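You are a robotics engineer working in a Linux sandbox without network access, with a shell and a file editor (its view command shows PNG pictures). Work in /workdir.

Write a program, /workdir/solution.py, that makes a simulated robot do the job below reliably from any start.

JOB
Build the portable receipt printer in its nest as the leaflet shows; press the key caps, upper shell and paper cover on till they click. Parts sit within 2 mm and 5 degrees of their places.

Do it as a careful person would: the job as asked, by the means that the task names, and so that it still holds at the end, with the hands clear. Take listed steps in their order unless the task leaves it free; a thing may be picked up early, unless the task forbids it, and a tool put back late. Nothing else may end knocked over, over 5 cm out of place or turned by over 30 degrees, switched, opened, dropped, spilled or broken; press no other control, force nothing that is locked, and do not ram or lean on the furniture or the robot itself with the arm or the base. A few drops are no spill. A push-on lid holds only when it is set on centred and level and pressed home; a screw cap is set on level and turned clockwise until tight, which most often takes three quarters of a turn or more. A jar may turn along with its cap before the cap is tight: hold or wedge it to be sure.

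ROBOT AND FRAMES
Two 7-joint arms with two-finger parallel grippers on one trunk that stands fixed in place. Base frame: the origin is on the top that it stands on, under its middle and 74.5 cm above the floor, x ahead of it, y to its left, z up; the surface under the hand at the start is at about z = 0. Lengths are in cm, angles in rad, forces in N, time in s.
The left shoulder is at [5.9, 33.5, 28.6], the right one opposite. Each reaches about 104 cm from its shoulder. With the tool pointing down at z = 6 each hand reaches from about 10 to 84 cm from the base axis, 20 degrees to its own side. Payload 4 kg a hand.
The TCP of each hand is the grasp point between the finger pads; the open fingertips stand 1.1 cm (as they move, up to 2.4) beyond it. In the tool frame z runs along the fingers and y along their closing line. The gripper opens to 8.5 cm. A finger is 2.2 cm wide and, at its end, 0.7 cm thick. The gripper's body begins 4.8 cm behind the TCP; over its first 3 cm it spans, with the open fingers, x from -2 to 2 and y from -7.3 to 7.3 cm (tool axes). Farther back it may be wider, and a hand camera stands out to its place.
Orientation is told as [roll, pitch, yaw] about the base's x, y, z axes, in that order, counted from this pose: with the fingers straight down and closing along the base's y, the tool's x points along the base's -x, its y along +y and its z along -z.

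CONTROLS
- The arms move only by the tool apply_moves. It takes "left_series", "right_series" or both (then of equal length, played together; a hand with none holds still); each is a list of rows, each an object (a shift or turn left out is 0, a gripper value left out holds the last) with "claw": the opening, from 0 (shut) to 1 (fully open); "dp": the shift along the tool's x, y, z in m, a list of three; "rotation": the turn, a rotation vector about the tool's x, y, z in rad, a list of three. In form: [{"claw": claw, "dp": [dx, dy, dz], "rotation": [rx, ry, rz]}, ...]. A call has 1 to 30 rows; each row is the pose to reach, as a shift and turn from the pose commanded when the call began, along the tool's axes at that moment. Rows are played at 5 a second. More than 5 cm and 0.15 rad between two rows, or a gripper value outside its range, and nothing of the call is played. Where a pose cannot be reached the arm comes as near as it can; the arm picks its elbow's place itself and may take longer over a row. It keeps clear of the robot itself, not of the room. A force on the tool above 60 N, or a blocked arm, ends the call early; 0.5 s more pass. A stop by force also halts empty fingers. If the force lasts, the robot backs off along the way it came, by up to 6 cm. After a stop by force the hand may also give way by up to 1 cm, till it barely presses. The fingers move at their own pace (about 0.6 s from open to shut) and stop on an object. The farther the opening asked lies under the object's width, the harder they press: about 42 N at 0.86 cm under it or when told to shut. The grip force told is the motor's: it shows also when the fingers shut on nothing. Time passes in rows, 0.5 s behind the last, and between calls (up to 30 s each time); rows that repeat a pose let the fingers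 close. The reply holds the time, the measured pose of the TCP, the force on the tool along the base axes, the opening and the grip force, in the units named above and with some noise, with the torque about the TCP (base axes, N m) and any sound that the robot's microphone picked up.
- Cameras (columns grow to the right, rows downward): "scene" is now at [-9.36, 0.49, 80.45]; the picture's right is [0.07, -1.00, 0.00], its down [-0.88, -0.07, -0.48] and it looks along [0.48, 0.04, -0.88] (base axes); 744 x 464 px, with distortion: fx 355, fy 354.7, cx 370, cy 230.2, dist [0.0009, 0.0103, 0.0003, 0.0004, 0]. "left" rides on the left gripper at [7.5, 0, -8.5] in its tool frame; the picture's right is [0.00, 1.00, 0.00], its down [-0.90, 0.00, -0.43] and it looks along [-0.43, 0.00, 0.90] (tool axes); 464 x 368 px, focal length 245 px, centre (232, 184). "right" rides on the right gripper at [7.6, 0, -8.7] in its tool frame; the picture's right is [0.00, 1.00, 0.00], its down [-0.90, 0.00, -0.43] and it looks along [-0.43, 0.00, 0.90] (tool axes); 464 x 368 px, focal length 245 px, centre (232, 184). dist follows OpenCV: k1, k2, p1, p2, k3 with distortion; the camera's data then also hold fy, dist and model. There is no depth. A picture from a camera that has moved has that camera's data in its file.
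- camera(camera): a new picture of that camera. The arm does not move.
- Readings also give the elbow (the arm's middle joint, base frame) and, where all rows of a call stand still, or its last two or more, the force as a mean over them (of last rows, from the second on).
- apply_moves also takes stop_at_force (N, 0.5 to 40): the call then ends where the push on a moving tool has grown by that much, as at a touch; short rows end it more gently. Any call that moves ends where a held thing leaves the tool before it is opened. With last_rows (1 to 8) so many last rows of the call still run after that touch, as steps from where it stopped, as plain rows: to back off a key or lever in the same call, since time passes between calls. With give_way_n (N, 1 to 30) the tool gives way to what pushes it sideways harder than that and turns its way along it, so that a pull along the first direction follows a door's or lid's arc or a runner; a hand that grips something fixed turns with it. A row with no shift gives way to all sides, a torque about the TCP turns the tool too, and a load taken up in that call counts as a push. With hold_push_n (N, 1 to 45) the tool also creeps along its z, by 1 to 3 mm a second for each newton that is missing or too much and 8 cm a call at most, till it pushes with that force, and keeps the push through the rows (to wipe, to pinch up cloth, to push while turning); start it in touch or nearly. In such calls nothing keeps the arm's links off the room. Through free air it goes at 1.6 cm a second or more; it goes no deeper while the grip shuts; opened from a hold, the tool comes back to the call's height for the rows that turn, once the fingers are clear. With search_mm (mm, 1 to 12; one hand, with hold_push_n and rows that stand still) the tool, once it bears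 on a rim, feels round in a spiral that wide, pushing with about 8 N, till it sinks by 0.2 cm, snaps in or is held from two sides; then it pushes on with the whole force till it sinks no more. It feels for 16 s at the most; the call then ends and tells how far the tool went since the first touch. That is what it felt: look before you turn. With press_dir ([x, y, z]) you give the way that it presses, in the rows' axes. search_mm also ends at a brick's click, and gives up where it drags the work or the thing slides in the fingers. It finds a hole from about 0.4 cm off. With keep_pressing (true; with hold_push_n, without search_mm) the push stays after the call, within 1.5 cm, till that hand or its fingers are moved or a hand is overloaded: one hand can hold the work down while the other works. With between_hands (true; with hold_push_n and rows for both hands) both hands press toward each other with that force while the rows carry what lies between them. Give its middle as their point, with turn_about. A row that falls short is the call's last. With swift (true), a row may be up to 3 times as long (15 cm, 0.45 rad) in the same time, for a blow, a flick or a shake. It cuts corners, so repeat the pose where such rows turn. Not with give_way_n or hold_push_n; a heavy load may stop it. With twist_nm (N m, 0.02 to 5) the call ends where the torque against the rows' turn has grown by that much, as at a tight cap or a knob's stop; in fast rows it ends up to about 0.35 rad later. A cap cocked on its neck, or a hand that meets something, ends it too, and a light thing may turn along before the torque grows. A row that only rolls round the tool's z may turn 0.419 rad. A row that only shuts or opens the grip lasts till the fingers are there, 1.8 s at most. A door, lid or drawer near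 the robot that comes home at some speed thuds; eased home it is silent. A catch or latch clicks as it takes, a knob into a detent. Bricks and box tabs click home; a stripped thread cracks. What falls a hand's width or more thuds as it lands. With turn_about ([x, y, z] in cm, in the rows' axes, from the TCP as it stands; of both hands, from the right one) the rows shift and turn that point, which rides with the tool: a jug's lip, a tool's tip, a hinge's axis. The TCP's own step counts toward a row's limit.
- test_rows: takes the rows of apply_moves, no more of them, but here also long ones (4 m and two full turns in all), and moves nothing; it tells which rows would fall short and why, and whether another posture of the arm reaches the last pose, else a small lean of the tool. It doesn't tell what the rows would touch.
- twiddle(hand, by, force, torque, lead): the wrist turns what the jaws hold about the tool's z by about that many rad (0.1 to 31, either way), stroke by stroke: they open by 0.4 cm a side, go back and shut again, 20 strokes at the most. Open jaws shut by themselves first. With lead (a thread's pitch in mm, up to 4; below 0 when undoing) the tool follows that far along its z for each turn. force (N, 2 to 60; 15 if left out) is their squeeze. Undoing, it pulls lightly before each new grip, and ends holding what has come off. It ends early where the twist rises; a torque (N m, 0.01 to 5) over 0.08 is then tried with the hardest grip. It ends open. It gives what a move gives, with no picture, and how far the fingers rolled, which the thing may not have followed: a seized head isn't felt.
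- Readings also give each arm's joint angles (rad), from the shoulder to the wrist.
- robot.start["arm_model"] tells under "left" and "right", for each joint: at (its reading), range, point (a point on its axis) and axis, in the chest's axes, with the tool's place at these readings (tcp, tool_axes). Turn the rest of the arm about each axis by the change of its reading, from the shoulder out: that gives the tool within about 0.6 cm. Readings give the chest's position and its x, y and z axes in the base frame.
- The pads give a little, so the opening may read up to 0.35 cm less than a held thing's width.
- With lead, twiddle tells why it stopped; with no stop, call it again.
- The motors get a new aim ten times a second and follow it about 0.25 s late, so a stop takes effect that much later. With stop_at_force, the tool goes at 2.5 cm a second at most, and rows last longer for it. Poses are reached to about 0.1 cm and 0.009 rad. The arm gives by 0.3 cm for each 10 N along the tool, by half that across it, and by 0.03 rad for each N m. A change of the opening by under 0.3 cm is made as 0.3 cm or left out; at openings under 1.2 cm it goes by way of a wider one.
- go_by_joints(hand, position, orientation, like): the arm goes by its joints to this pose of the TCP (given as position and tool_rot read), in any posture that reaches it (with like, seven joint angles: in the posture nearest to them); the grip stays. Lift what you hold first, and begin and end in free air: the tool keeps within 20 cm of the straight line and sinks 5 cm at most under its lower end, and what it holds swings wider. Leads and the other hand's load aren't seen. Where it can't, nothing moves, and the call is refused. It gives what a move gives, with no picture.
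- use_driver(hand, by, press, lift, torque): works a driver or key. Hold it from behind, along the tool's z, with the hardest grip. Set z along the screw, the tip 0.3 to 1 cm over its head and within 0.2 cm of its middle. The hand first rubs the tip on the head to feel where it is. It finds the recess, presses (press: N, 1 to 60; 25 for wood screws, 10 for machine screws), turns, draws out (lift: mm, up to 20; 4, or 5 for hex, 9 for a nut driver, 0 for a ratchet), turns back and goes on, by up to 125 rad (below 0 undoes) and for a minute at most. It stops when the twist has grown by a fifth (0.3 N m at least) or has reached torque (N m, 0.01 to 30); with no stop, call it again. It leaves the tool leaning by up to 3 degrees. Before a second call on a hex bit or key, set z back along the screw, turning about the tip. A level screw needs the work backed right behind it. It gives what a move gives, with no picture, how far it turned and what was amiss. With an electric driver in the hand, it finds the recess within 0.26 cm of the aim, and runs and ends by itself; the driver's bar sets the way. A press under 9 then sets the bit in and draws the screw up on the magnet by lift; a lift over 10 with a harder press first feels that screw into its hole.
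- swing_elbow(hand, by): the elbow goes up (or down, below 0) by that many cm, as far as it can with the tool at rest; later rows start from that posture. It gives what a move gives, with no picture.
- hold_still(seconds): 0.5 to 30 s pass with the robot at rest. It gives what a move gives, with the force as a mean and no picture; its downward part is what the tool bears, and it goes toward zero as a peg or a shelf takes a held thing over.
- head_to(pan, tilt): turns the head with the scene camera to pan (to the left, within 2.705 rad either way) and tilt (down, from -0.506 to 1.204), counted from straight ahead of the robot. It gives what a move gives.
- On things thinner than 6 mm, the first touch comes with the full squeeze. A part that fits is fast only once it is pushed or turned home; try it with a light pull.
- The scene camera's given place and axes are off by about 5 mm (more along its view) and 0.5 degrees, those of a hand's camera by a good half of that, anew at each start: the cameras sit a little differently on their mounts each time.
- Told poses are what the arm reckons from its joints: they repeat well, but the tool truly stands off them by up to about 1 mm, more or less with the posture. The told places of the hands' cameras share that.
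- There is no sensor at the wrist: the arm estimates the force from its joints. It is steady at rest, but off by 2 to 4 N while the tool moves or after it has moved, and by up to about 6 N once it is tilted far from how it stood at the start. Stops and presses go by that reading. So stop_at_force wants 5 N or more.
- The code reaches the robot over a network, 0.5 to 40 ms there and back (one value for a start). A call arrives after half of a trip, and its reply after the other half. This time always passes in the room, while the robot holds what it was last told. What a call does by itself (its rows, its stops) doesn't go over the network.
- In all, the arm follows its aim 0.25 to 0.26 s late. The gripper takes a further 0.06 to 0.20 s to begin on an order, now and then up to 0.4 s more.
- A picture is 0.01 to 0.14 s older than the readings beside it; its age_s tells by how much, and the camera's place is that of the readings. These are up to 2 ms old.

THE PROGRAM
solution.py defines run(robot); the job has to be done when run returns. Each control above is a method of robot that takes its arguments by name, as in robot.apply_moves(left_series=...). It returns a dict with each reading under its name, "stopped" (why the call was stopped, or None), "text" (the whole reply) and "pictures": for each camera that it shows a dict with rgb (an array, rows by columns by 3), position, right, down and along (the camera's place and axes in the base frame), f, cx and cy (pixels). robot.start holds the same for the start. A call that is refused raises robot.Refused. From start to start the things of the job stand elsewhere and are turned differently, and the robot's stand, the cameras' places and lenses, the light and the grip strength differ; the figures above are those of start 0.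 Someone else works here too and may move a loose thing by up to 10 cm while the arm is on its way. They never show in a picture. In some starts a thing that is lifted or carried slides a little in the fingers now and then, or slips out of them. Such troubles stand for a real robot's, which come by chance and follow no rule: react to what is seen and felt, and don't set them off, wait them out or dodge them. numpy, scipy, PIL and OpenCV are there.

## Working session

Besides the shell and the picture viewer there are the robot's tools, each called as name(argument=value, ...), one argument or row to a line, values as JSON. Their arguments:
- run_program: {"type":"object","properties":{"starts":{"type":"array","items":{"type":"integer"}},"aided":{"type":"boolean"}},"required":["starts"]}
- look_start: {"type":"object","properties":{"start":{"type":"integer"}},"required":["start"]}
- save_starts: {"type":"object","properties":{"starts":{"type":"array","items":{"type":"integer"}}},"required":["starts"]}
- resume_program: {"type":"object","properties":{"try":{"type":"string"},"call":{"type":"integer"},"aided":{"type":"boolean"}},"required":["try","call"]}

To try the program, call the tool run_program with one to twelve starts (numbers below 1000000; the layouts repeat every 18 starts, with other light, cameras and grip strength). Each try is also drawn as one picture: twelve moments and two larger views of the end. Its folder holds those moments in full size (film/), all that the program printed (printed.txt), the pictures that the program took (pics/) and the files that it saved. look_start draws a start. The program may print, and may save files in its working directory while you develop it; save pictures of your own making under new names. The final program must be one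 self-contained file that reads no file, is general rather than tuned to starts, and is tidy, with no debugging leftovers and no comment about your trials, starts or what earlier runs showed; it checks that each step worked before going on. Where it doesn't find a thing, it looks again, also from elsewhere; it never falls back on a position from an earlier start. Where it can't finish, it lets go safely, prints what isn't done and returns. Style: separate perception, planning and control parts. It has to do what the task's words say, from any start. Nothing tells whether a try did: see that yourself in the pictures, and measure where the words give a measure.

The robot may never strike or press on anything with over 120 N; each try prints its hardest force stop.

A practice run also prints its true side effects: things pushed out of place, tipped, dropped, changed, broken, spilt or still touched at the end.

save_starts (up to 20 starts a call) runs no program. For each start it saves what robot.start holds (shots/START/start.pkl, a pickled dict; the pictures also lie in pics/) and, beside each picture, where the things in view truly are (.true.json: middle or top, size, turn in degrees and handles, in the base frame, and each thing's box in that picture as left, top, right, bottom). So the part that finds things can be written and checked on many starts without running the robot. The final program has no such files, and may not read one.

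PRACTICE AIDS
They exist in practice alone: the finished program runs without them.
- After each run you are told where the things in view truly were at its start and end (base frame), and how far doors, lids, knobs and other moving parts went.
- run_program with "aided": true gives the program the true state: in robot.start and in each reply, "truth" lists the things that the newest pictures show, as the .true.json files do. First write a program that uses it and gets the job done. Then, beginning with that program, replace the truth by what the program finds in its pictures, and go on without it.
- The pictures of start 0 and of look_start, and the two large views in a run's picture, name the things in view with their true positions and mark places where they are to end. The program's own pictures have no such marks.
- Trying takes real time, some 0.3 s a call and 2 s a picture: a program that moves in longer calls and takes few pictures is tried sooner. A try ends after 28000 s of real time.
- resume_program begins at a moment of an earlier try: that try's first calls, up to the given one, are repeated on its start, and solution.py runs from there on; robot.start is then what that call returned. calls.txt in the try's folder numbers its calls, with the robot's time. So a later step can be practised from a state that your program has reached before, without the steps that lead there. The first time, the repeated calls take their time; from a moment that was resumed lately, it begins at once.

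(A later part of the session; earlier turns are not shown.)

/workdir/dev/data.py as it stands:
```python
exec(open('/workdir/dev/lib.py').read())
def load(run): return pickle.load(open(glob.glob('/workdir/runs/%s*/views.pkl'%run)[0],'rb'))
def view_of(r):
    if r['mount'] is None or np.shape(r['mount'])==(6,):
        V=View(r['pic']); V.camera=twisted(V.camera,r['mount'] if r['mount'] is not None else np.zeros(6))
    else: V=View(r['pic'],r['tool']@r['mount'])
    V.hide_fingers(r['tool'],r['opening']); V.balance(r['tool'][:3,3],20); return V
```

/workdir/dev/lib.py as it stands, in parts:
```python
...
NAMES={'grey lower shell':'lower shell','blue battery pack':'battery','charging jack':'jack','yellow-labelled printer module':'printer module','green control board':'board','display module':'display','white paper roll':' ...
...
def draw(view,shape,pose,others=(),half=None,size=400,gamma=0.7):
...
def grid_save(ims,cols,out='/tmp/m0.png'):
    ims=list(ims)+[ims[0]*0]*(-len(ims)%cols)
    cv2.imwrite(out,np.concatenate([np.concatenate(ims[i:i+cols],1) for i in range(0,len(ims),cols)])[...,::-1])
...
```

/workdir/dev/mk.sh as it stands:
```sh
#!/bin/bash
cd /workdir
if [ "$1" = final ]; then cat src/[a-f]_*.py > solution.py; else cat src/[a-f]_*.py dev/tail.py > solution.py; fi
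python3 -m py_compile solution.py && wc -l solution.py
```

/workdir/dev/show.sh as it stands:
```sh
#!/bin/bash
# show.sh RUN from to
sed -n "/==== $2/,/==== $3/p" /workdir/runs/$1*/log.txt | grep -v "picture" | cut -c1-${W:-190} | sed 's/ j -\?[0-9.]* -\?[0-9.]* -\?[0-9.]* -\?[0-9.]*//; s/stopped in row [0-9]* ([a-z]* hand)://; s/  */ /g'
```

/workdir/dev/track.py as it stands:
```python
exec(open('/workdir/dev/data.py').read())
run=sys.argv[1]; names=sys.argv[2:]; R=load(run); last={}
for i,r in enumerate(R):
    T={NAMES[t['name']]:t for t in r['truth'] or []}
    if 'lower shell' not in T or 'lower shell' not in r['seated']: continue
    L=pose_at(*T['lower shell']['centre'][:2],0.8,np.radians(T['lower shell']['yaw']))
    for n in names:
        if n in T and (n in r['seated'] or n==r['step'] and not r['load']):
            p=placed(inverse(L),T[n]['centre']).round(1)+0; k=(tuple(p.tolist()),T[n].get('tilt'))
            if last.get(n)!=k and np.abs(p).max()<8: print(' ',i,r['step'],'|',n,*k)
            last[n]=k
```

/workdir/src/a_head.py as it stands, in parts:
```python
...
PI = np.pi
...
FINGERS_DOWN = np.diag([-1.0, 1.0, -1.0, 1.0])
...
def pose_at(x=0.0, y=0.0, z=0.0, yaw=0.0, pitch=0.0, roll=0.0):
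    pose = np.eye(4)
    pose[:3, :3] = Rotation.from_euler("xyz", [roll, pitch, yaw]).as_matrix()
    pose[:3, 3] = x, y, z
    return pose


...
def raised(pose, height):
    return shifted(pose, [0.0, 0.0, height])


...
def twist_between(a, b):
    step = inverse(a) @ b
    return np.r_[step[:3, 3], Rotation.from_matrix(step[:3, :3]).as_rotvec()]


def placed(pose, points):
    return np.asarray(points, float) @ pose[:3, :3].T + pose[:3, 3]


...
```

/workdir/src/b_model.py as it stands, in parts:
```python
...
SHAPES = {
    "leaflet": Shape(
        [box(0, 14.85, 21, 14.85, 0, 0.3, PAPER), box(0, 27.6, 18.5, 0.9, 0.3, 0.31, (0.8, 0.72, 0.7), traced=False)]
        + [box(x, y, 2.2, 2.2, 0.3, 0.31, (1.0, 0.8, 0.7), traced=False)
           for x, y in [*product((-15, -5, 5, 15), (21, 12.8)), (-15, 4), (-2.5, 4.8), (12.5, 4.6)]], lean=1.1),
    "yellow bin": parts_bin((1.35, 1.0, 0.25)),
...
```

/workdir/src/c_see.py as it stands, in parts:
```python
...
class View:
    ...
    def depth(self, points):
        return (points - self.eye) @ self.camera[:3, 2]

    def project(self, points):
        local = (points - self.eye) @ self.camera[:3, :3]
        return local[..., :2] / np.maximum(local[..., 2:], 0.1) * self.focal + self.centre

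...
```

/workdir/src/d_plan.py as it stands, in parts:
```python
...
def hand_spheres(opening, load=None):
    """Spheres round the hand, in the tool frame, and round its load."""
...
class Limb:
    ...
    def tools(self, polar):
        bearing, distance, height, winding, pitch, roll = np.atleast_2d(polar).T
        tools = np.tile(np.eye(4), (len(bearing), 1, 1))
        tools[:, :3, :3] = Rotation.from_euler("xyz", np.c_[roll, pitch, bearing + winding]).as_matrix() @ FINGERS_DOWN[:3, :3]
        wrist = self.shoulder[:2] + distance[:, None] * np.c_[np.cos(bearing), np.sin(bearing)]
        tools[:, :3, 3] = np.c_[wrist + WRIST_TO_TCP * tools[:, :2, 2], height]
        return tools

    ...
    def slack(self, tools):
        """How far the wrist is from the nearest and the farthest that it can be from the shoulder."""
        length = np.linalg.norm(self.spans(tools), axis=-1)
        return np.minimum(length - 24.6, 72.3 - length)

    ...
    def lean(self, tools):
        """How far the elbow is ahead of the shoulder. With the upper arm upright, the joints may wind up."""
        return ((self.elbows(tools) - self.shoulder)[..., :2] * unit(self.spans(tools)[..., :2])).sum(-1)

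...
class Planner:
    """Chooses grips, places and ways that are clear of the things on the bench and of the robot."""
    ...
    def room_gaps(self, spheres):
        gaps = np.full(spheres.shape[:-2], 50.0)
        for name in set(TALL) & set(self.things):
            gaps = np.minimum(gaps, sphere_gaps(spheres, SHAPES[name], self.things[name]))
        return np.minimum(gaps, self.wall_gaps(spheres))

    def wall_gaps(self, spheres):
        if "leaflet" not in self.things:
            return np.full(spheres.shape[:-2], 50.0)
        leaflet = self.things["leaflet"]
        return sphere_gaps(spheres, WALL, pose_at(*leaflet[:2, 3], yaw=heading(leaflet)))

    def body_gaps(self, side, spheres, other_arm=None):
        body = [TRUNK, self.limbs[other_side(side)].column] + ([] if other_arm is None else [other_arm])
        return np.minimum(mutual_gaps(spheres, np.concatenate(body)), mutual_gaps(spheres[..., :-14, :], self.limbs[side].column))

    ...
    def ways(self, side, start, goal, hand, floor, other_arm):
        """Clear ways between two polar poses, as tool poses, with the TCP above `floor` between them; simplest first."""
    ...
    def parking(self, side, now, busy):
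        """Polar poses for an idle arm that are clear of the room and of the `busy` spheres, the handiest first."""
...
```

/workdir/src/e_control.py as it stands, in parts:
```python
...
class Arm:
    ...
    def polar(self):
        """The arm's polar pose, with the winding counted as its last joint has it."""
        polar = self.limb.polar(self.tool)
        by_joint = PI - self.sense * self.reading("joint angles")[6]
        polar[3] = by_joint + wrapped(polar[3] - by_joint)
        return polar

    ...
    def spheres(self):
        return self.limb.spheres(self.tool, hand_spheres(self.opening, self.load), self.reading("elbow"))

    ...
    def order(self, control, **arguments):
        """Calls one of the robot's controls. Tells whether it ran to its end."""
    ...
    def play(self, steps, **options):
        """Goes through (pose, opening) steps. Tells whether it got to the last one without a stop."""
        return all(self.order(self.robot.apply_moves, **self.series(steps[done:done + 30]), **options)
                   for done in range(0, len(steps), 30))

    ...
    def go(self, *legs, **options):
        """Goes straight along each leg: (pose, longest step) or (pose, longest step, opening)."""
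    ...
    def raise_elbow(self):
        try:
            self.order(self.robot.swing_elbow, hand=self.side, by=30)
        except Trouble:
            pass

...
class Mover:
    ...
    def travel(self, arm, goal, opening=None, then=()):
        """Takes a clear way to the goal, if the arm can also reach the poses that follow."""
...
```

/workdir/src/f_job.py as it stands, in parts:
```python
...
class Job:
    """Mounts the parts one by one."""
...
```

```bash
cd /workdir; cat > dev/p_track.py <<'EOF'
def _run(self):
    arm=self.arms['left']; arm.raise_elbow()
    G=pose_at(36,2,10,PI/2)@FINGERS_DOWN
    self.mover.travel(arm,G)
    def err(G): 
        t=arm.tool; return np.r_[(t-G)[:3,3], np.degrees(twist_between(G,t)[3:])]
    print('arrive',err(G))
    for k in range(4):
        arm.play([(G,None)]); print(' reaim',err(G))
    for k in range(3):
        arm.play([(arm.tool,None)]); print(' zero',err(G))
    for k in range(8):
        G=raised(G,-0.3); arm.play([(G,None)]); print(' step',err(G))
    for k in range(6):
        t=arm.tool; arm.order(arm.robot.apply_moves,left_series=[{'dp':[0,0,0.003]}]); G=raised(G,-0.3); print(' blind',err(G))
    for d in (0.05,0.05,0.05,-0.05,-0.05,-0.05,-0.05,0.1,0.1,-0.1,-0.1,0.02,0.02,0.02,0.02):
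        t=arm.tool; arm.order(arm.robot.apply_moves,left_series=[{'dp':[d/100,0,0]}]); print(' x',d,twist_between(t,arm.tool)[:3])
    for d in (0.05,0.05,0.05,-0.05,-0.05,-0.05,-0.05,0.1,0.1,-0.1,-0.1):
        t=arm.tool; arm.order(arm.robot.apply_moves,left_series=[{'dp':[0,d/100,0]}]); print(' y',d,twist_between(t,arm.tool)[:3])
    for k in range(4):
        arm.go((raised(G,3),1)); print(' up',err(raised(G,3)))
        arm.go((raised(G,0.8),1)); print(' dn',err(raised(G,0.8)))
        arm.go((raised(G,0.4),.2)); print('  dn',err(raised(G,0.4)))
        arm.go((G,.2),stop_at_force=6); print('  dn',err(G))
Job.run=_run
EOF
echo "PATCH='/workdir/dev/p_track.py'" > dev/cfg.py; bash dev/mk.sh
```

```text
1776 solution.py
```

run_program(
  starts=[126],
)

```text
start 126: the program ran to its end; ended at 57 s after 66 calls; force stops 0; side effects: none; picture: runs/017_start126/film.png
truly, at the start (base frame, cm): grey lower shell middle [30.9, 15.9, 1.4], turned -65.0 degrees; blue battery pack middle [10.6, 23.9, 1.0], turned 155.0 degrees; charging jack middle [14.1, 1.2, 0.6], turned -116.0 degrees; yellow-labelled printer module middle [51.9, 28.5, 1.6], turned 73.0 degrees; green control board middle [46.1, 14.9, 1.9], turned -98.0 degrees; display module middle [27.7, -29.5, 0.6], turned 11.0 degrees; white paper roll middle [18.1, -21.1, 1.5], turned 102.0 degrees; green key cap middle [11.4, -26.7, 0.6], turned -148.0 degrees; red key cap middle [32.5, -5.9, 0.6], turned 136.0 degrees; orange upper shell middle [38.1, -13.3, 1.3], turned -90.0 degrees; smoked paper cover middle [25.2, -10.3, 0.6], turned 109.0 degrees; leaflet middle [61.7, -0.3, 13.3], turned -90.0 degrees; roll cradle middle [25.3, -21.8, 0.6], turned -84.0 degrees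; yellow parts bin middle [65.8, 53.0, 3.8], turned -90.0 degrees
truly, at the end (base frame, cm): grey lower shell middle [30.9, 15.9, 1.4], turned -65.0 degrees; blue battery pack middle [10.6, 23.9, 1.0], turned 155.0 degrees; charging jack middle [14.1, 1.2, 0.6], turned -116.0 degrees; yellow-labelled printer module middle [51.9, 28.5, 1.6], turned 73.0 degrees; green control board middle [46.1, 14.9, 1.9], turned -98.0 degrees; display module middle [27.7, -29.5, 0.6], turned 11.0 degrees; white paper roll middle [18.1, -21.1, 1.5], turned 102.0 degrees; green key cap middle [11.4, -26.7, 0.6], turned -148.0 degrees; red key cap middle [32.5, -5.9, 0.6], turned 136.0 degrees; orange upper shell middle [38.1, -13.3, 1.3], turned -90.0 degrees; smoked paper cover middle [25.2, -10.3, 0.6], turned 109.0 degrees; leaflet middle [61.7, -0.3, 13.3], turned -90.0 degrees; roll cradle middle [25.3, -21.8, 0.6], turned -84.0 degrees
arrive [ 0.    0.   -0.01  0.11 -0.29  0.1 ]
 reaim [ 0.    0.02  0.04 -0.23  0.4   0.1 ]
 reaim [-0.04  0.    0.07  0.11 -0.23 -0.41]
 reaim [ 0.01 -0.04 -0.13  0.23  0.29  0.1 ]
 reaim [ 0.01  0.02  0.   -0.4  -0.11  0.1 ]
 zero [ 0.02  0.02  0.04 -0.4  -0.    0.1 ]
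 zero [ 0.01  0.02  0.04 -0.4  -0.11  0.1 ]
 zero [ 0.01  0.02  0.03 -0.4  -0.11  0.1 ]
 step [ 0.01  0.    0.02  0.11 -0.17  0.1 ]
 step [-0.01  0.02  0.    0.11 -0.17  0.1 ]
 step [ 0.07 -0.02  0.01 -0.11  0.23 -0.18]
 step [-0.04  0.01  0.02 -0.11  0.23 -0.18]
 step [-0.03  0.01 -0.06  0.29  0.    0.33]
 step [ 0.04 -0.02  0.03 -0.29 -0.34 -0.18]
 step [-0.07  0.   -0.01  0.29 -0.   -0.18]
 step [ 0.07  0.02 -0.03 -0.23  0.11  0.28]
 blind [ 0.08  0.02  0.04 -0.23  0.11  0.28]
 blind [ 0.07  0.02  0.02 -0.23  0.11  0.28]
 blind [ 0.06  0.05 -0.04 -0.23  0.11  0.28]
 blind [ 0.1   0.01  0.04 -0.23  0.11  0.28]
 blind [ 0.08  0.03 -0.01 -0.23  0.11  0.28]
 blind [ 0.03 -0.02 -0.01 -0.23  0.11  0.28]
 x 0.05 [ 0.    0.   -0.01]
 x 0.05 [ 0.12 -0.01  0.02]
 x 0.05 [-0.01  0.    0.01]
 x -0.05 [-0.   -0.01 -0.01]
 x -0.05 [-0.09  0.    0.02]
 x -0.05 [ 0.01 -0.   -0.01]
 x -0.05 [-0.11  0.05  0.02]
 x 0.1 [ 0.14 -0.05 -0.06]
 x 0.1 [ 0.09 -0.05  0.  ]
 x -0.1 [-0.09  0.05  0.02]
 x -0.1 [-0.1   0.   -0.01]
 x 0.02 [ 0.01  0.01 -0.01]
 x 0.02 [-0.   -0.    0.01]
 x 0.02 [0. 0. 0.]
 x 0.02 [ 0.    0.   -0.01]
 y 0.05 [-0.   -0.    0.01]
 y 0.05 [0.03 0.1  0.02]
 y 0.05 [-0.   -0.01 -0.01]
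 y -0.05 [-0.   -0.    0.01]
 y -0.05 [0. 0. 0.]
 y -0.05 [-0.04 -0.07 -0.04]
 y -0.05 [ 0.1  -0.02  0.03]
 y 0.1 [-0.   -0.    0.01]
 y 0.1 [-0.06  0.11  0.  ]
 y -0.1 [ 0. -0.  0.]
 y -0.1 [-0.   -0.19  0.01]
 up [-0.03  0.04  0.1  -0.11  0.29 -0.3 ]
 dn [-0.04 -0.07 -0.02  0.29  0.    0.33]
  dn [ 0.06  0.07 -0.05 -0.34 -0.17 -0.24]
  dn [-0.03 -0.02  0.03  0.29 -0.17 -0.07]
 up [ 0.02 -0.06  0.02 -0.11 -0.    0.27]
 dn [-0.04  0.01 -0.09 -0.11  0.11 -0.13]
  dn [-0.01  0.01  0.1  -0.11  0.   -0.13]
  dn [ 0.02  0.01 -0.07  0.4  -0.23 -0.07]
 up [ 0.06 -0.02  0.05 -0.    0.11  0.39]
 dn [-0.02  0.04 -0.05  0.    0.11 -0.13]
  dn [ 0.    0.02 -0.04  0.    0.11 -0.13]
  dn [-0.01 -0.01  0.04  0.    0.11 -0.13]
 up [ 0.03 -0.05  0.11 -0.11 -0.29  0.39]
 dn [-0.06  0.   -0.14  0.    0.11 -0.01]
  dn [ 0.06  0.02  0.05  0.    0.11 -0.01]
  dn [-0.08 -0.03  0.01  0.    0.11 -0.01]
```

```bash
cd /workdir; for d in runs/015_* runs/016_*; do awk -v r=$(basename $d) '/^insert/{f=1; n=$0; sub(/^insert /,"",n); sub(/ (left|right).*/,"",n)} f&&/fit /{sub(/^ *fit /,""); sub(/\| guess.*/,""); print $0, r; f=0}' $d/log.txt; done | sed 's/  */ /g; s/\[ /[/g; s/01._start//' | sort | cut -c1-110
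```

```text
battery q0.65 n22 [0.05 0.04 0.06] [0. 0.1 -0.9] vs truth [0.07 -0.04 0.09] 0.8 132
battery q0.72 n21 [0.09 0.02 -0.06] [-0. -1. 0.1] vs truth [0.04 -0.04 -0.01] 0.0 tilt 1 128
battery q0.76 n21 [0.04 0.01 -0.04] [0. -0.5 0.2] vs truth [0.06 -0. -0.04] 0.2 126
battery q0.77 n22 [0.14 -0.01 -0.1 ] [0. -1.3 0.2] vs truth [-0.03 -0.17 -0.13] -0.3 127
board q0.73 n109 [0.02 -0.01 0.07] [-0.2 -0.2 0. ] vs truth [0.04 -0.01 0.09] 0.6 tilt 1 132
board q0.77 n110 [-0.03 -0.04 -0.02] [-0. 0. 0.3] vs truth [0. 0.05 0.01] 0.1 126
board q0.77 n111 [-0.03 -0.07 0.02] [-0.2 0.3 0.4] vs truth [0.01 -0. -0.04] 0.7 tilt 1 127
board q0.78 n112 [-0.03 -0.02 0.05] [0.4 0.3 -0.2] vs truth [-0.05 0.03 0. ] -0.7 tilt 1 128
board q0.84 n137 [0.09 -0.03 0.02] [-0.1 -0. -0.1] vs truth [-0.01 -0. 0.06] -0.2 132
board q0.86 n128 [-0.05 -0.03 0.01] [0. -0. 0.1] vs truth [-0.06 -0. 0.04] -0.3 128
cover q0.53 n11 [0.03 -0.17 -0.01] [2.4 -0. 0. ] vs truth [-0.07 -0.09 0.03] -1.0 128
cover q0.62 n9 [0. -0.04 0.01] [-0.1 0. -0.3] vs truth [-0.1 0.05 0.04] 0.1 tilt 1 127
cover q0.62 n9 [0. -0.04 0.04] [-0.5 -0. -0.3] vs truth [-0.06 0.03 -0.01] -0.9 127
cover q0.62 n9 [0. 0.04 0.06] [-1.3 -0. 0. ] vs truth [0.04 0.01 0.1 ] -0.4 132
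cover q0.64 n10 [0.19 -0.01 -0.07] [0. 1.3 0.2] vs truth [0.06 0.19 -0.04] 0.1 126
cover q0.69 n9 [-0. -0.05 0.02] [-0.1 0. 0. ] vs truth [0.05 0.01 0.02] -0.5 127
display q0.56 n12 [-0. -0.01 0.04] [-1.3 0. 0.2] vs truth [0.1 -0. 0.03] 0.1 126
display q0.63 n15 [0. 0.01 0.07] [-0.8 -0. -0.4] vs truth [-0.01 -0.04 0.12] -0.8 127
display q0.63 n15 [0. 0.05 0.06] [-1.2 -0. 0. ] vs truth [-0.05 -0.04 0.01] -0.3 132
display q0.78 n14 [-0. 0.05 0.1 ] [0.5 -0. -0. ] vs truth [0.06 -0.05 0.09] -0.2 128
display q0.79 n20 [0.02 0. 0. ] [0. -0. -0.3] vs truth [0.05 -0. 0.02] -0.8 129
green cap q0.27 n7 [0.01 0.23 -0.05] [0.1 -0. -0. ] vs truth [-0.08 -0.07 -0.26] 0.0 tilt 4 128
green cap q0.30 n6 [-0.01 -0.02 0.11] [0.6 0. 0. ] vs truth [-0.06 -0.03 -0.01] 0.0 tilt 2 132
green cap q0.55 n7 [-0.01 -0.04 0.11] [-0.8 -0. -0. ] vs truth [0.03 -0.01 -0.07] 0.0 126
green cap q0.55 n7 [0.05 -0.12 0.03] [-1.8 0. 0. ] vs truth [-0.03 0.05 -0.12] 0.0 tilt 2 127
jack q0.62 n9 [0.1 0.02 0.02] [-0. -0.5 0.1] vs truth [-0.06 -0.04 -0.06] -0.2 tilt 1 128
jack q0.69 n9 [0.06 -0.03 -0.03] [0. -0.4 -0.2] vs truth [0. 0.04 -0.07] 0.0 126
jack q0.69 n9 [0.09 0.04 0.01] [-0. 0.4 0.3] vs truth [-0.11 -0.03 -0.03] 0.1 127
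jack q0.69 n9 [0.11 0.03 -0.03] [-0. 0.6 0.2] vs truth [-0.11 -0.03 -0.05] 1.0 tilt 1 132
lower shell q0.72 n112 [-0.05 0.02 -0.01] [-0.3 -0.3 -0.4] vs truth [0.07 0.05 -0.23] -0.6 tilt 1 127
lower shell q0.75 n107 [0.06 -0.03 -0.03] [0.1 -0.2 -0.2] vs truth [0.05 -0.01 -0.23] 0.0 tilt 1 132
lower shell q0.75 n109 [-0.02 0.01 -0.03] [0.1 -0.2 -0.6] vs truth [0.03 -0.03 -0.21] -0.7 128
lower shell q0.76 n111 [0.01 0.02 0.01] [-0.3 0.3 0.1] vs truth [-0.02 0.02 -0.24] -0.2 tilt 1 111
lower shell q0.76 n113 [0. 0.01 -0.02] [0.1 -0.2 -0.2] vs truth [0.13 -0.02 -0.19] 0.0 126
lower shell q0.78 n107 [0.02 0.02 0. ] [-0. -0.3 0.1] vs truth [0.07 0.03 -0.25] 0.6 130
lower shell q0.78 n113 [-0.01 -0.03 -0. ] [-0.1 -0.2 0. ] vs truth [-0.02 0.05 -0.16] 0.3 108
printer module q0.62 n60 [0.04 -0. 0.04] [-0.1 0.1 0.2] vs truth [0.02 0.01 -0.04] 0.3 127
printer module q0.65 n56 [0.02 -0.12 0.1 ] [-1.1 0. 0.1] vs truth [0.07 0.03 0.05] 0.4 126
printer module q0.66 n58 [0.02 -0.15 -0.27] [-1.4 -0.1 0.2] vs truth [0.06 0.04 0.1 ] 0.4 127
printer module q0.79 n58 [-0.02 -0.03 0.13] [-1.2 -0.2 -0.3] vs truth [-0.02 -0.06 0.12] -0.5 132
printer module q0.80 n56 [0.03 -0.06 0.1 ] [-1.6 0. 0.1] vs truth [-0.08 0.06 0.1 ] 0.0 128
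red cap q0.30 n6 [-0.01 -0.16 0.05] [0.7 -0. 0. ] vs truth [0.02 0.21 -0.11] 0.0 tilt 1 132
red cap q0.40 n6 [0.01 0.05 0.12] [0.8 -0. 0. ] vs truth [-0.02 -0.11 0.02] 0.0 tilt 1 127
red cap q0.50 n8 [-0.02 -0.01 -0.02] [1.7 0. -0. ] vs truth [0.07 0.04 -0.14] 0.0 tilt 3 126
red cap q0.55 n7 [0. -0.12 -0.02] [1. 0. 0.] vs truth [0.07 -0.08 -0.26] 0.0 tilt 3 128
roll q0.70 n16 [0.02 0.19 0.18] [0.2 -0. -0.4] vs truth [0.19 -0.01 0.14] -0.3 126
roll q0.70 n16 [0.03 0.07 0.08] [0.1 -0. -0. ] vs truth [0.01 -0.08 0.1 ] 0.3 128
roll q0.70 n16 [0.03 0.14 0.25] [0.1 -0. 0.1] vs truth [0.11 -0.03 0.24] -0.4 127
roll q0.75 n16 [0.02 0.1 0.16] [0.1 -0. -0.3] vs truth [0.18 -0.02 0.16] -0.1 132
upper shell q0.67 n88 [0.04 -0.05 0.01] [-0.1 0.1 0.2] vs truth [-0.05 -0.03 0.1 ] -0.3 132
upper shell q0.69 n98 [0.02 -0.02 -0.01] [-0.3 -0.1 0.3] vs truth [0.05 0.05 0.01] -0.7 126
upper shell q0.70 n103 [0.03 -0.04 -0.03] [-0.4 -0.2 0.3] vs truth [-0.02 0.04 0.05] 0.0 128
upper shell q0.71 n92 [0.02 -0.01 0.01] [0. 0.1 -0.3] vs truth [0. -0.05 0.05] -0.1 tilt 1 127
```

View /workdir/runs/016_start126/film.png

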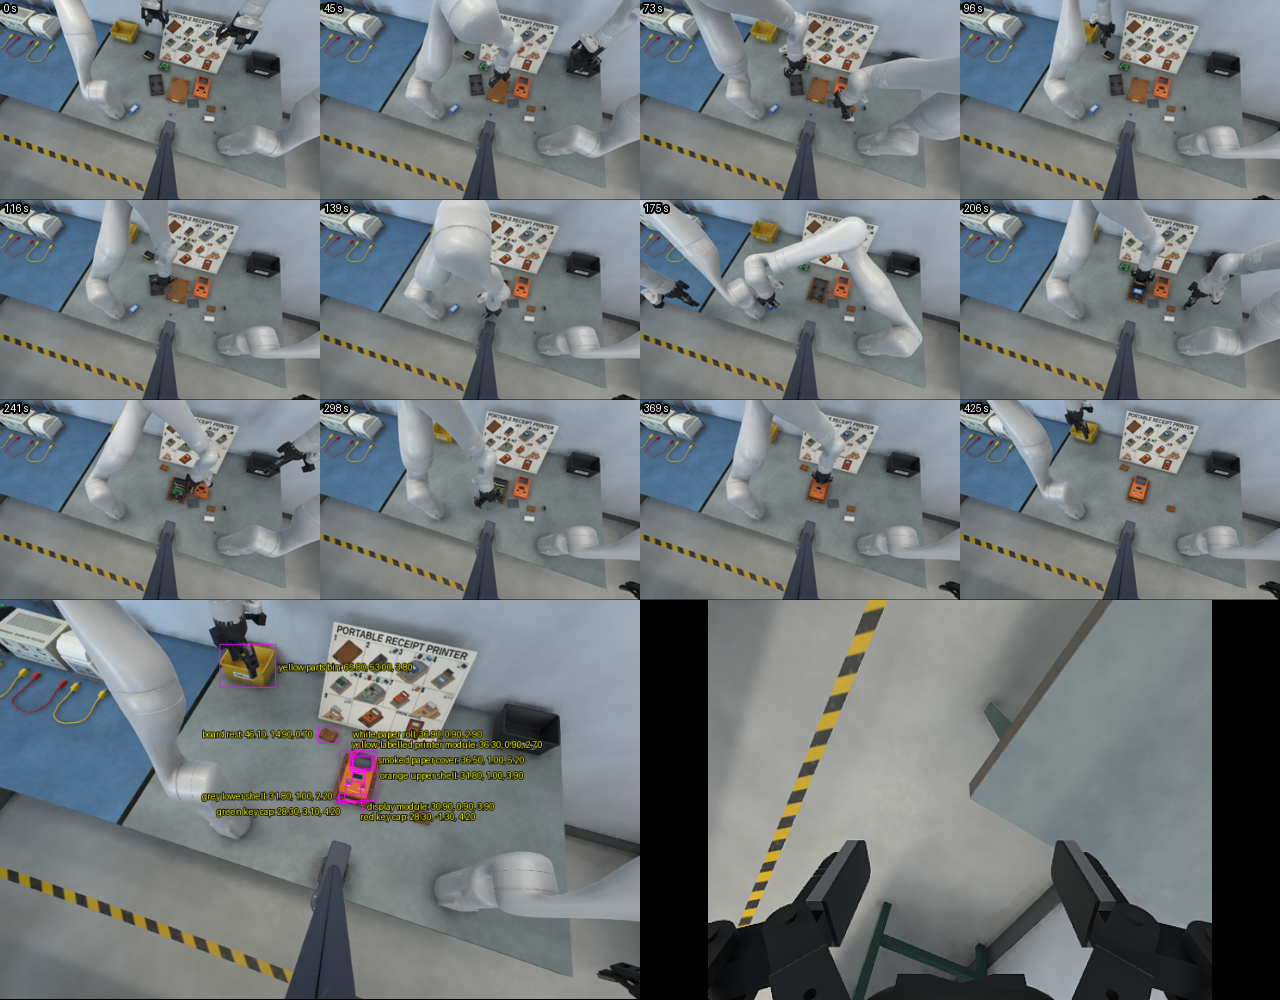

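```bash
cd /workdir; for r in 126 127 128 132; do echo $r; python3 dev/track.py 016_start$r "printer module" roll "upper shell" cover; done; cat > /tmp/a.py <<'EOF'
exec(open('/workdir/dev/data.py').read())
ims=[]
R=load('016_start126')
for i,r in enumerate(R):
    fs=[f[0] for f in r['fits']]
    if r['step']=='printer module' and not r['load'] and len(ims)<3:
        T={NAMES[t['name']]:t for t in r['truth']}
        V=view_of(r); p=r['things']['printer module']; im=draw(V,SHAPES['printer module'],p,size=500,gamma=0.5); 
        c=placed(p,SHAPES['printer module'].middle); u,w=V.project(c); k=500/(2*5.5*V.focal[0]/V.depth(c)); M=np.array([[k,0,250-k*u],[0,k,250-k*w]])
        ims.append(cv2.warpAffine((255*(V.rgb/255.)**0.5).astype(np.uint8),M,(500,500),flags=cv2.INTER_CUBIC))
for i,r in enumerate(R):
    if r['step'] in('jack','roll','upper shell') and (r['load'] or r['step']=='roll' and r['fits'] and r['fits'][-1][3]==0):
        V=view_of(r); p=r['things']['lower shell']; c=placed(p,[0,3,1]); u,w=V.project(c); k=500/(2*7*V.focal[0]/V.depth(c)); M=np.array([[k,0,250-k*u],[0,k,250-k*w]])
        ims.append(cv2.warpAffine((255*(V.rgb/255.)**0.6).astype(np.uint8),M,(500,500),flags=cv2.INTER_CUBIC))
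grid_save(ims[1:],3)
EOF
python3 /tmp/a.py
```

```text
126
  26 printer module | printer module (0.0, 4.2, 1.9) 0
  30 board | printer module (0.0, 4.1, 1.9) 0
  34 red cap | printer module (0.1, 4.2, 1.9) 0
  40 green cap | printer module (0.1, 4.1, 1.9) 0
  48 upper shell | printer module (0.1, 4.5, 1.9) 0
  48 upper shell | upper shell (0.0, 0.0, 3.1) 0
  52 roll | roll (0.1, 5.2, 2.1) 125
  56 cover | printer module (0.0, 4.5, 1.9) 0
  56 cover | roll (0.0, 5.2, 2.1) 125
  56 cover | upper shell (0.0, 0.1, 3.1) 0
  57 cover | upper shell (0.0, 0.0, 3.1) 0
  58 cover | printer module (0.1, 4.5, 1.9) 0
  58 cover | roll (0.1, 5.1, 2.1) 125
  58 cover | cover (0.0, 4.7, 4.4) 0
127
  33 printer module | printer module (0.1, 4.1, 1.9) 0
  37 board | printer module (0.0, 4.1, 1.9) 0
  45 green cap | printer module (0.0, 4.2, 1.9) 0
  53 upper shell | printer module (0.1, 4.2, 1.9) 0
  53 upper shell | upper shell (0.0, 0.0, 3.1) 0
  57 roll | printer module (0.1, 4.3, 1.9) 0
  57 roll | roll (0.0, 5.0, 2.1) 9
  74 cover | cover (0.0, 4.7, 4.4) 0
128
  31 printer module | printer module (-0.1, 4.2, 1.9) 0
  43 green cap | printer module (0.0, 4.2, 1.9) 0
  47 display | printer module (0.0, 4.1, 1.9) 0
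  51 upper shell | printer module (0.0, 4.2, 1.9) 0
  51 upper shell | upper shell (0.1, 0.0, 3.2) 1
  55 roll | printer module (0.0, 4.4, 1.9) 0
  55 roll | roll (0.1, 5.0, 2.1) 15
  62 cover | upper shell (0.0, 0.0, 3.2) 1
  62 cover | cover (0.1, 4.7, 4.5) 1
132
  29 printer module | printer module (0.1, 4.3, 1.9) 0
  51 upper shell | printer module (0.1, 4.2, 1.9) 0
  52 upper shell | printer module (0.1, 4.1, 1.9) 0
  52 upper shell | upper shell (0.0, 0.0, 3.1) 0
  68 roll | printer module (0.1, 4.4, 1.9) 0
  68 roll | roll (0.1, 5.1, 2.1) 5
  75 cover | cover (0.0, 4.7, 4.4) 0
```

View /tmp/m0.png

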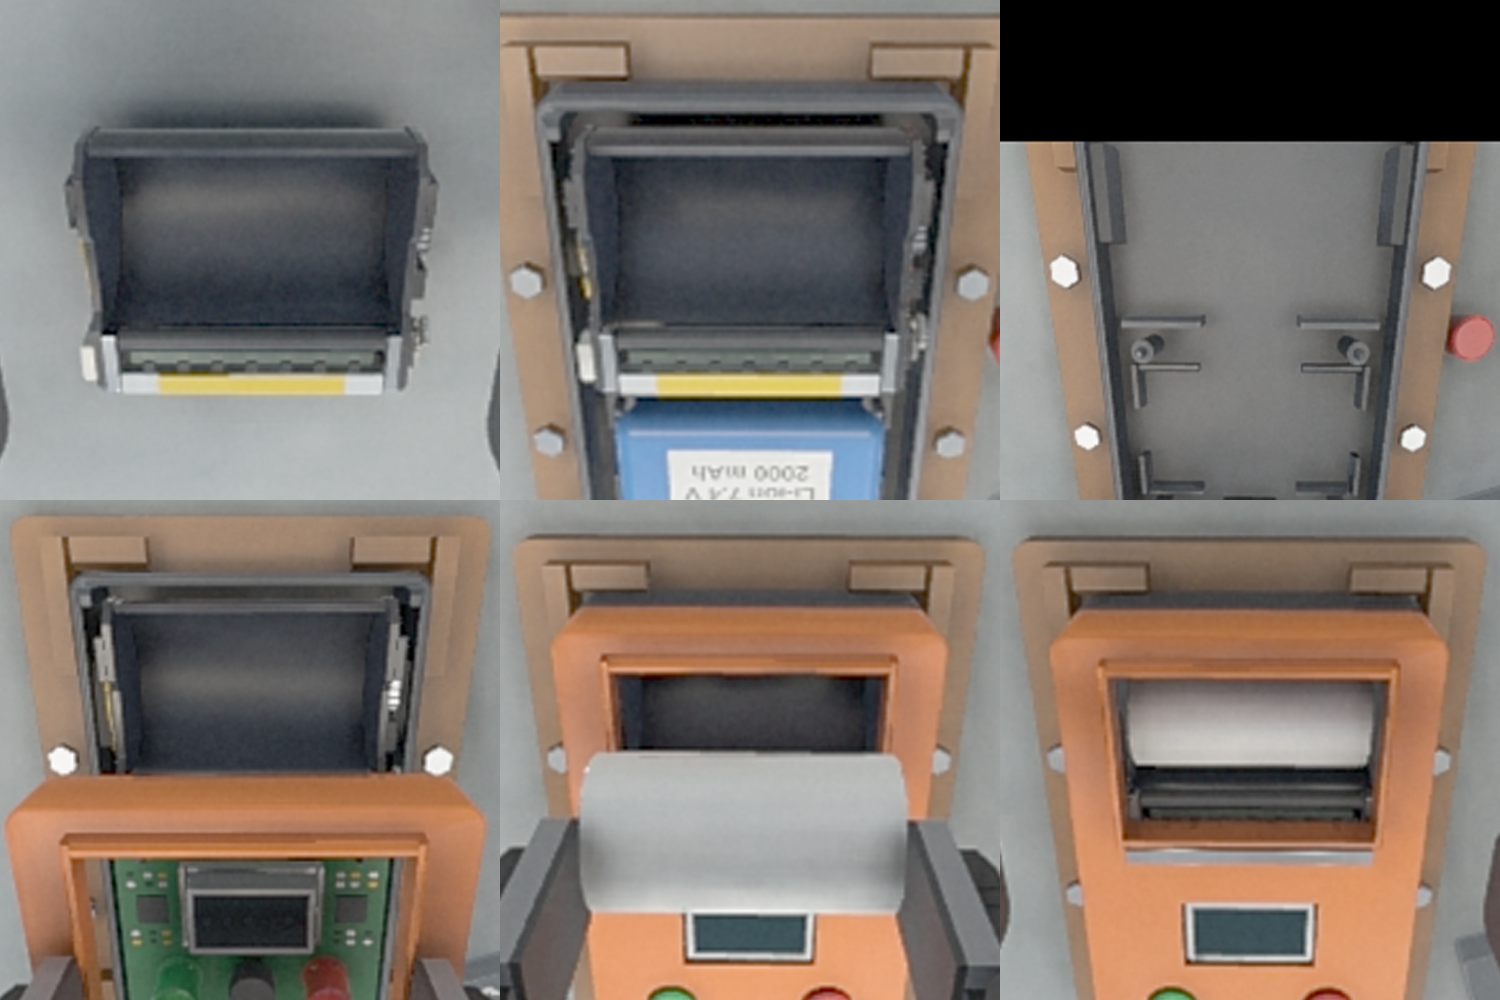

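```bash
cd /workdir; W=150 dev/show.sh 016_start129 "lower shell" "jack" | head -40; echo ......; W=150 dev/show.sh 016_start130 "lower shell" "jack" | head -40
```

```text
==== lower shell at call 68
next_part lower shell
approach lower shell 
park left 
 [70] 156.3 r n15 [24.03, 15.1, 8.73] yaw 0.18 F [0.3, 0.6, 1.3] o 8.52 
 best lower shell q0.74 n142 [22.68 10.47 0.04] vs truth [-0.12 -0.03 -0.22] -0.5
 best lower shell q0.74 n142 [22.68 10.48 0.04] vs truth [-0.12 -0.02 -0.22] -0.5
take lower shell right cost 1.2 grip [ 4.28 -2.1 1.12 0. 0.24] open 2.0 tilt 0.00 final True
 [72] 161.0 r n4 [23.98, 15.1, 6.03] yaw 0.19 F [1.3, 1.4, -0.5] o 2.04 
 best lower shell q0.71 n103 [22.7 10.51 0.05] vs truth [-0.1 0.01 -0.21] -0.4
 [74] 162.9 r n5 stop_=8 [23.93, 15.07, 3.58] yaw 0.19 F [0.0, -0.6, -1.0] o 2.04 
 [75] 164.2 r n2 [23.93, 15.07, 3.57] yaw 0.19 F [-0.1, -1.0, -1.0] o 0.24 
 [76] 165.9 r n6 [24.03, 15.01, 10.23] yaw 0.19 F [0.1, 1.8, -1.2] o 0.24 
insert lower shell right cost 1.2 grip [ 4.28 -2.1 1.12 0. 0.24] open 2.0 tilt 0.00 final True
 [77] test right hand would fall short: row 3, 4, 5, 6, 7, 8, 9, 10, 11, 12, 13, 14, 15, 16, 17 (row 3: the arm would meet the other arm; short by 5.
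 TROUBLE in insert there is no way to bring the lower shell to its place
free_hands 
set_down right 
park left 
park left 
park left 
park left 
park left 
 [79] 202.7 r n30 [13.01, -68.23, 15.13] yaw -2.94 F [0.4, -1.3, -0.7] o 0.24 
 [80] 206.3 r n15 [-19.68, -44.69, 10.05] yaw 2.36 F [1.2, -0.8, -0.6] o 0.24 
 [81] 207.9 r n5 [-19.68, -44.55, 4.71] yaw 2.36 F [-0.3, -1.0, -0.8] o 0.24 
 [82] 209.8 r n7 stop_=6 [-19.8, -44.5, 3.2] yaw 2.35 F [0.2, -1.5, 1.1] o 0.28 
let_go right 
 [83] 212.3 r n6 [-19.69, -44.49, 8.91] yaw 2.36 F [2.7, -1.2, -0.8] o 8.48 heard: thud
next_part lower shell
approach lower shell 
park left 
 [85] 214.7 l n9 [25.94, 19.36, 10.49] yaw -1.61 F [0.5, -1.8, 1.5] o 8.52 
 [87] 215.6 r n2 [-19.82, -44.49, 9.02] yaw 2.36 F [2.1, 0.1, 0.7] o 8.48 
 best lower shell q0.00 n0 [0. 0. 0.] 
 best lower shell q0.00 n0 [0. 0. 0.] 
find lower shell
view_of [-15.23 -42.97 0. ]
 [90] 221.6 r n15 [-18.7, -45.01, 14.98] yaw 0.53 F [0.1, -2.7, 0.3] o 8.48 
 best lower shell q0.13 n191 [-15.76 -48.54 0. ] vs truth [59.74 -3.44 74.24] -99.7
......
==== lower shell at call 81
next_part lower shell
approach lower shell 
park left 
 [83] 197.3 r n16 [29.15, 23.97, 9.18] yaw -0.15 F [0.7, -2.2, 0.9] o 8.51 
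 best lower shell q0.81 n141 [26.37 20.08 0.03] vs truth [-0.03 -0.02 -0.23] 0.4
 best lower shell q0.83 n141 [26.36 20.09 0.05] vs truth [-0.04 -0.01 -0.21] 0.4
take lower shell right cost 1.2 grip [ 4.28 -2.1 1.12 0. 0.24] open 2.0 tilt 0.00 final True
 [85] 202.3 r n4 [29.12, 23.99, 6.05] yaw -0.15 F [-0.4, -2.4, 0.0] o 2.05 
 best lower shell q0.78 n107 [26.37 20.1 0.05] vs truth [-0.03 -0.01 -0.21] 0.4
 [87] 204.2 r n5 stop_=8 [29.07, 23.99, 3.6] yaw -0.15 F [-0.8, -1.3, 0.1] o 2.05 
 [88] 205.6 r n2 [29.07, 23.99, 3.6] yaw -0.15 F [-0.9, -0.7, 0.7] o 0.24 
 [89] 207.1 r n5 [29.11, 24.0, 10.24] yaw -0.15 F [-0.8, -0.8, -1.8] o 0.24 
insert lower shell right cost 1.2 grip [ 4.28 -2.1 1.12 0. 0.24] open 2.0 tilt 0.00 final True
 TROUBLE in insert there is no way to bring the lower shell to its place
free_hands 
set_down right 
park left 
 [91] 224.4 r n24 [29.45, -45.27, 9.92] yaw 3.14 F [0.3, -1.8, -0.3] o 0.24 
 [92] 226.2 r n6 [29.77, -45.24, 4.71] yaw 3.14 F [0.2, -0.1, -1.4] o 0.24 
 [93] 228.2 r n7 stop_=6 [29.71, -45.21, 3.58] yaw 3.14 F [-1.2, -0.5, 1.6] o 0.24 FORCE 
let_go right 
 [94] 230.7 r n6 [29.78, -45.22, 8.97] yaw 3.14 F [-0.9, -1.0, -0.5] o 8.47 
next_part lower shell
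approach lower shell 
park left 
 [96] 233.3 l n9 [29.45, 28.3, 10.51] yaw -1.99 F [-0.6, -0.9, -0.9] o 8.51 
 [98] 234.3 r n2 [29.66, -45.24, 9.05] yaw 3.14 F [-1.2, -1.7, -0.5] o 8.47 
 best lower shell q0.81 n137 [ 31.77 -40.95 0.02] vs truth [-0.03 -0.05 -0.24] 0.0
 best lower shell q0.81 n137 [ 31.77 -40.95 0.02] vs truth [-0.03 -0.05 -0.24] 0.0
take lower shell right cost 0.8 grip [ 4.28 -2.1 1.12 0. 0.24] open 2.0 tilt 0.00 final True
 [100] 239.0 r n4 [29.71, -45.23, 6.04] yaw 3.14 F [0.2, -1.9, -0.7] o 2.0 
 best lower shell q0.85 n113 [ 31.78 -40.93 0.04] vs truth [-0.01 -0.03 -0.22] 0.2
 [102] 241.1 r n6 stop_=8 [29.68, -45.24, 3.46] yaw -3.14 F [-0.9, -1.7, 0.2] o 2.0 
 [103] 242.5 r n2 [29.68, -45.24, 3.46] yaw -3.14 F [0.2, -1.3, -0.5] o 0.24 
 [104] 244.2 r n6 [29.71, -45.22, 10.21] yaw 3.14 F [-0.9, -2.2, -0.5] o 0.24 
insert lower shell right cost 0.8 grip [ 4.28 -2.1 1.12 0. 0.24] open 2.0 tilt 0.00 final True
 [106] 247.2 r n12 [23.6, -3.26, 10.06] yaw -3.13 F [-0.4, -3.0, -1.3] o 0.24 
 fit lower shell q0.78 n107 [0.02 0.02 0. ] [-0. -0.3 0.1] vs truth [ 0.07 0.03 -0.25] 0.6 | guess [ 0.05 0.04 -0.25] 0.4
 fit nest q0.77 n31 [0.02 0.07 0. ] [-0. -0. -0.3] | guess 
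```

```bash
cd /workdir; for r in 129 130; do sed -n '1,/==== lower/p' runs/016_start$r/log.txt | grep -E "^ +\[[0-9]+\] [0-9.]+ [lr] " | tail -5 | cut -c1-130; done; cat > /tmp/a.py <<'EOF'
exec(open('/workdir/dev/data.py').read())
for run,st in (('016_start129',68),('016_start130',81)):
    S=pickle.load(open('/workdir/runs/%s/state_%d.pkl'%(run,st),'rb')); R=load(run)
    P=Planner(S['start'],S['things'])
    last={}
    for r in R:
        if r['call']<=st: last[r['side']]=r['tool']
    L=P.limbs['left']; Rr=P.limbs['right']
    print(run,{n:S['things'][n][:2,3] for n in ('nest','leaflet','yellow bin','black bin') if n in S['things']})
    now=L.polar(last['left']); print('left',last['left'][:3,3],now,'right',last['right'][:3,3])
    pick=pose_at(24,15,9,0.18)@FINGERS_DOWN
    busy=Rr.spheres(np.array([last['right'],pick]),hand_spheres(8.5)).reshape(-1,4)
    other=Rr.spheres(last['right'],hand_spheres(8.5))
    for pol in P.parking('left',now,busy)[:5]:
        w=next(P.ways('left',now,pol,hand_spheres(8.5),9,other),None)
        t=L.tools(np.linspace(now,pol,12)); sp=L.spheres(t,hand_spheres(8.5))
        print(pol,w is not None,L.slack(t).min().round(1),L.lean(t).min().round(1),P.body_gaps('left',sp,other).min().round(1),P.room_gaps(sp).min().round(1),P.wall_gaps(sp).min().round(1))
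EOF
python3 /tmp/a.py
```

```text
  [57] 127.4 l n7  [26.55, -17.38, 15.0] yaw -1.57 F [0.3, -0.9, 1.4] o 8.52 j 1.6 0.8 0.7 -2.4  
  [60] 132.3 r n12  [-24.01, -43.55, 12.9] yaw 2.01 F [0.9, -0.9, -0.9] o 8.52 j -2.6 0.3 0.3 1.8  
  [62] 133.9 l n5  [19.69, -33.79, 15.01] yaw -2.09 F [-1.2, -0.6, 1.7] o 8.52 j 1.5 1.1 0.5 -2.3  
  [65] 137.6 l n8  [12.78, -6.37, 23.95] yaw -2.40 F [-0.3, -2.1, 1.0] o 8.52 j 1.8 0.3 0.6 -1.9  
  [67] 142.5 r n22  [42.62, -32.6, 15.07] yaw -1.57 F [-0.3, 0.0, 0.5] o 8.52 j -0.5 0.4 -0.7 1.2  
  [70] 165.5 r n5  [31.47, -30.29, 15.05] yaw -0.52 F [-0.4, -1.1, -0.3] o 8.51 j -0.2 0.1 -0.3 2.4  
  [73] 171.5 r n20  [-7.3, -62.09, 13.19] yaw -3.00 F [-0.8, -1.7, 0.1] o 8.51 j -1.5 0.3 0.6 2.5  
  [75] 175.9 l n18  [17.83, -22.31, 14.88] yaw -3.14 F [-0.4, 0.6, -1.2] o 8.51 j 1.6 0.8 0.4 -1.2  
  [78] 179.1 l n7  [17.62, 3.21, 12.94] yaw -2.99 F [-0.9, -0.5, -1.3] o 8.51 j 1.5 0.3 0.4 -1.1  
  [80] 183.1 r n17  [47.32, -34.66, 15.24] yaw -1.04 F [-0.8, -2.2, -0.2] o 8.51 j -0.1 0.4 -0.0 2.1  
016_start129 {'nest': array([26.773, -3.972]), 'leaflet': array([48.292,  2.632]), 'yellow bin': array([60.282, 47.47 ])}
left [ 19.69 -33.79  15.01] [-1.369 68.112 15.01   5.562  0.     0.003] right [ 42.62 -32.6   15.07]
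[-2.4   24.    10.5    5.283  0.     0.   ] True 2.0 9.7 -8.3 31.0 39.9
[-2.6   24.    10.5    5.283  0.     0.   ] False 2.0 9.7 -8.4 31.0 39.9
[-2.6   40.    24.     5.283  0.     0.   ] False 2.0 11.8 -9.3 31.0 39.9
[-2.6   32.    13.     5.283  0.     0.   ] False 2.0 12.5 -9.2 31.0 39.9
[-2.8   32.    13.     5.283  0.     0.   ] True 2.0 12.5 -8.6 31.0 39.9
016_start130 {'nest': array([31.809,  1.025]), 'leaflet': array([53.771,  3.727]), 'yellow bin': array([65.21 , 53.529]), 'black bin': array([ 66.826, -48.52 ])}
left [ 17.83 -22.31  14.88] [-1.359 56.688 14.88   4.503 -0.002 -0.004] right [ 47.32 -34.66  15.24]
[-2.6   24.    10.5    4.503  0.     0.   ] False 2.7 9.7 -5.3 33.4 44.5
[-2.6   40.    24.     4.503  0.     0.   ] False 13.0 11.8 -5.1 33.4 44.5
[-2.6   32.    13.     4.503  0.     0.   ] False 10.9 12.5 -5.1 33.4 44.5
[-2.8   32.    13.     4.503  0.     0.   ] False 10.9 12.5 -5.0 33.4 44.5
[-2.8   40.    24.     4.503  0.     0.   ] False 13.0 11.8 -5.5 33.4 44.5
```

```bash
cd /workdir; for d in runs/015_* runs/016_*; do awk -v r=$(basename $d) '/^insert/{n=$0; sub(/^insert /,"",n); sub(/ (left|right).*/,"",n)} /heard: snap/{s="snap"} /^ +\[[0-9]+\] [0-9]/{if($0!~/snap/)s=""; f=($0~/FORCE/)?"F":"-"} /lowered/{print n, $2, $0, f, s}' $d/log.txt; done | sed 's/lowered [A-Za-z]* //; s/  */ /g; s/\[ /[/g; s/\] \[.*\]/]/' | awk '{k=$1; a[k]=a[k] " |" $(NF-2) $(NF-1) $NF} END{for(k in a) print k, a[k]}'; W=150 dev/show.sh 016_start132 "roll" "cover" | head -24
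```

```text
roll  |0.060.03]- |-0.04-0.02]- |-0.01-0.03]- |0.03-0.05]-
battery  |0.02-0.01]F |-0.]F |-0.01-0.04]F |-0.070.02]F
display  |0.020.03]F |-0.060.07]F |-0.030.02]F |-0.010.02]F
board  |0.07-0.07]F |0.07-0.05]F |-0.-0.06]F |-0.03-0.06]F
printer  |0.020.01]F |-0.07-0.37]F |-0.4]F |0.-0.39]F |0.040.03]F |0.04-0.02]F |-0.050.02]F
red  |0.07]Fsnap |0.080.04]F |0.070.06]F |-0.040.03]F
jack  |-0.030.04]F |-0.030.09]F |-0.030.09]F |-0.020.05]F
lower  |0.030.01]F |0.]F |-0.]F |-0.12-0.02]F |-0.04-0.01]F |-0.03-0.02]F |0.02-0.02]F
upper  |-0.04-0.18]F |-0.09-0.12]F |-0.01-0.16]F |-0.02-0.58]F |0.01-0.12]F
cover  |-0.02-0.55]F |-0.08-0.55]F |0.03]Fsnap |-0.01-0.53]F |-0.5]F |-0.-0.51]F |0.04-0.54]F |-0.03-0.54]F |0.02-0.56]F |-0.6]F |-0.08-0.56]F |-0.01-0.13]F |-0.07]Fsnap |-0.03-0.13]F
green  |]Fsnap |-0.040.08]- |-0.1]F |-0.030.05]F
==== roll at call 230
next_part roll
approach roll 
park right 
park right 
park right 
park right 
park right 
park right 
park right 
park right 
 TROUBLE in approach no hand can get at the roll
free_hands 
next_part roll
approach roll 
park right 
park right 
park right 
park right 
park right 
park right 
park right 
park right 
 TROUBLE in approach no hand can get at the roll
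```

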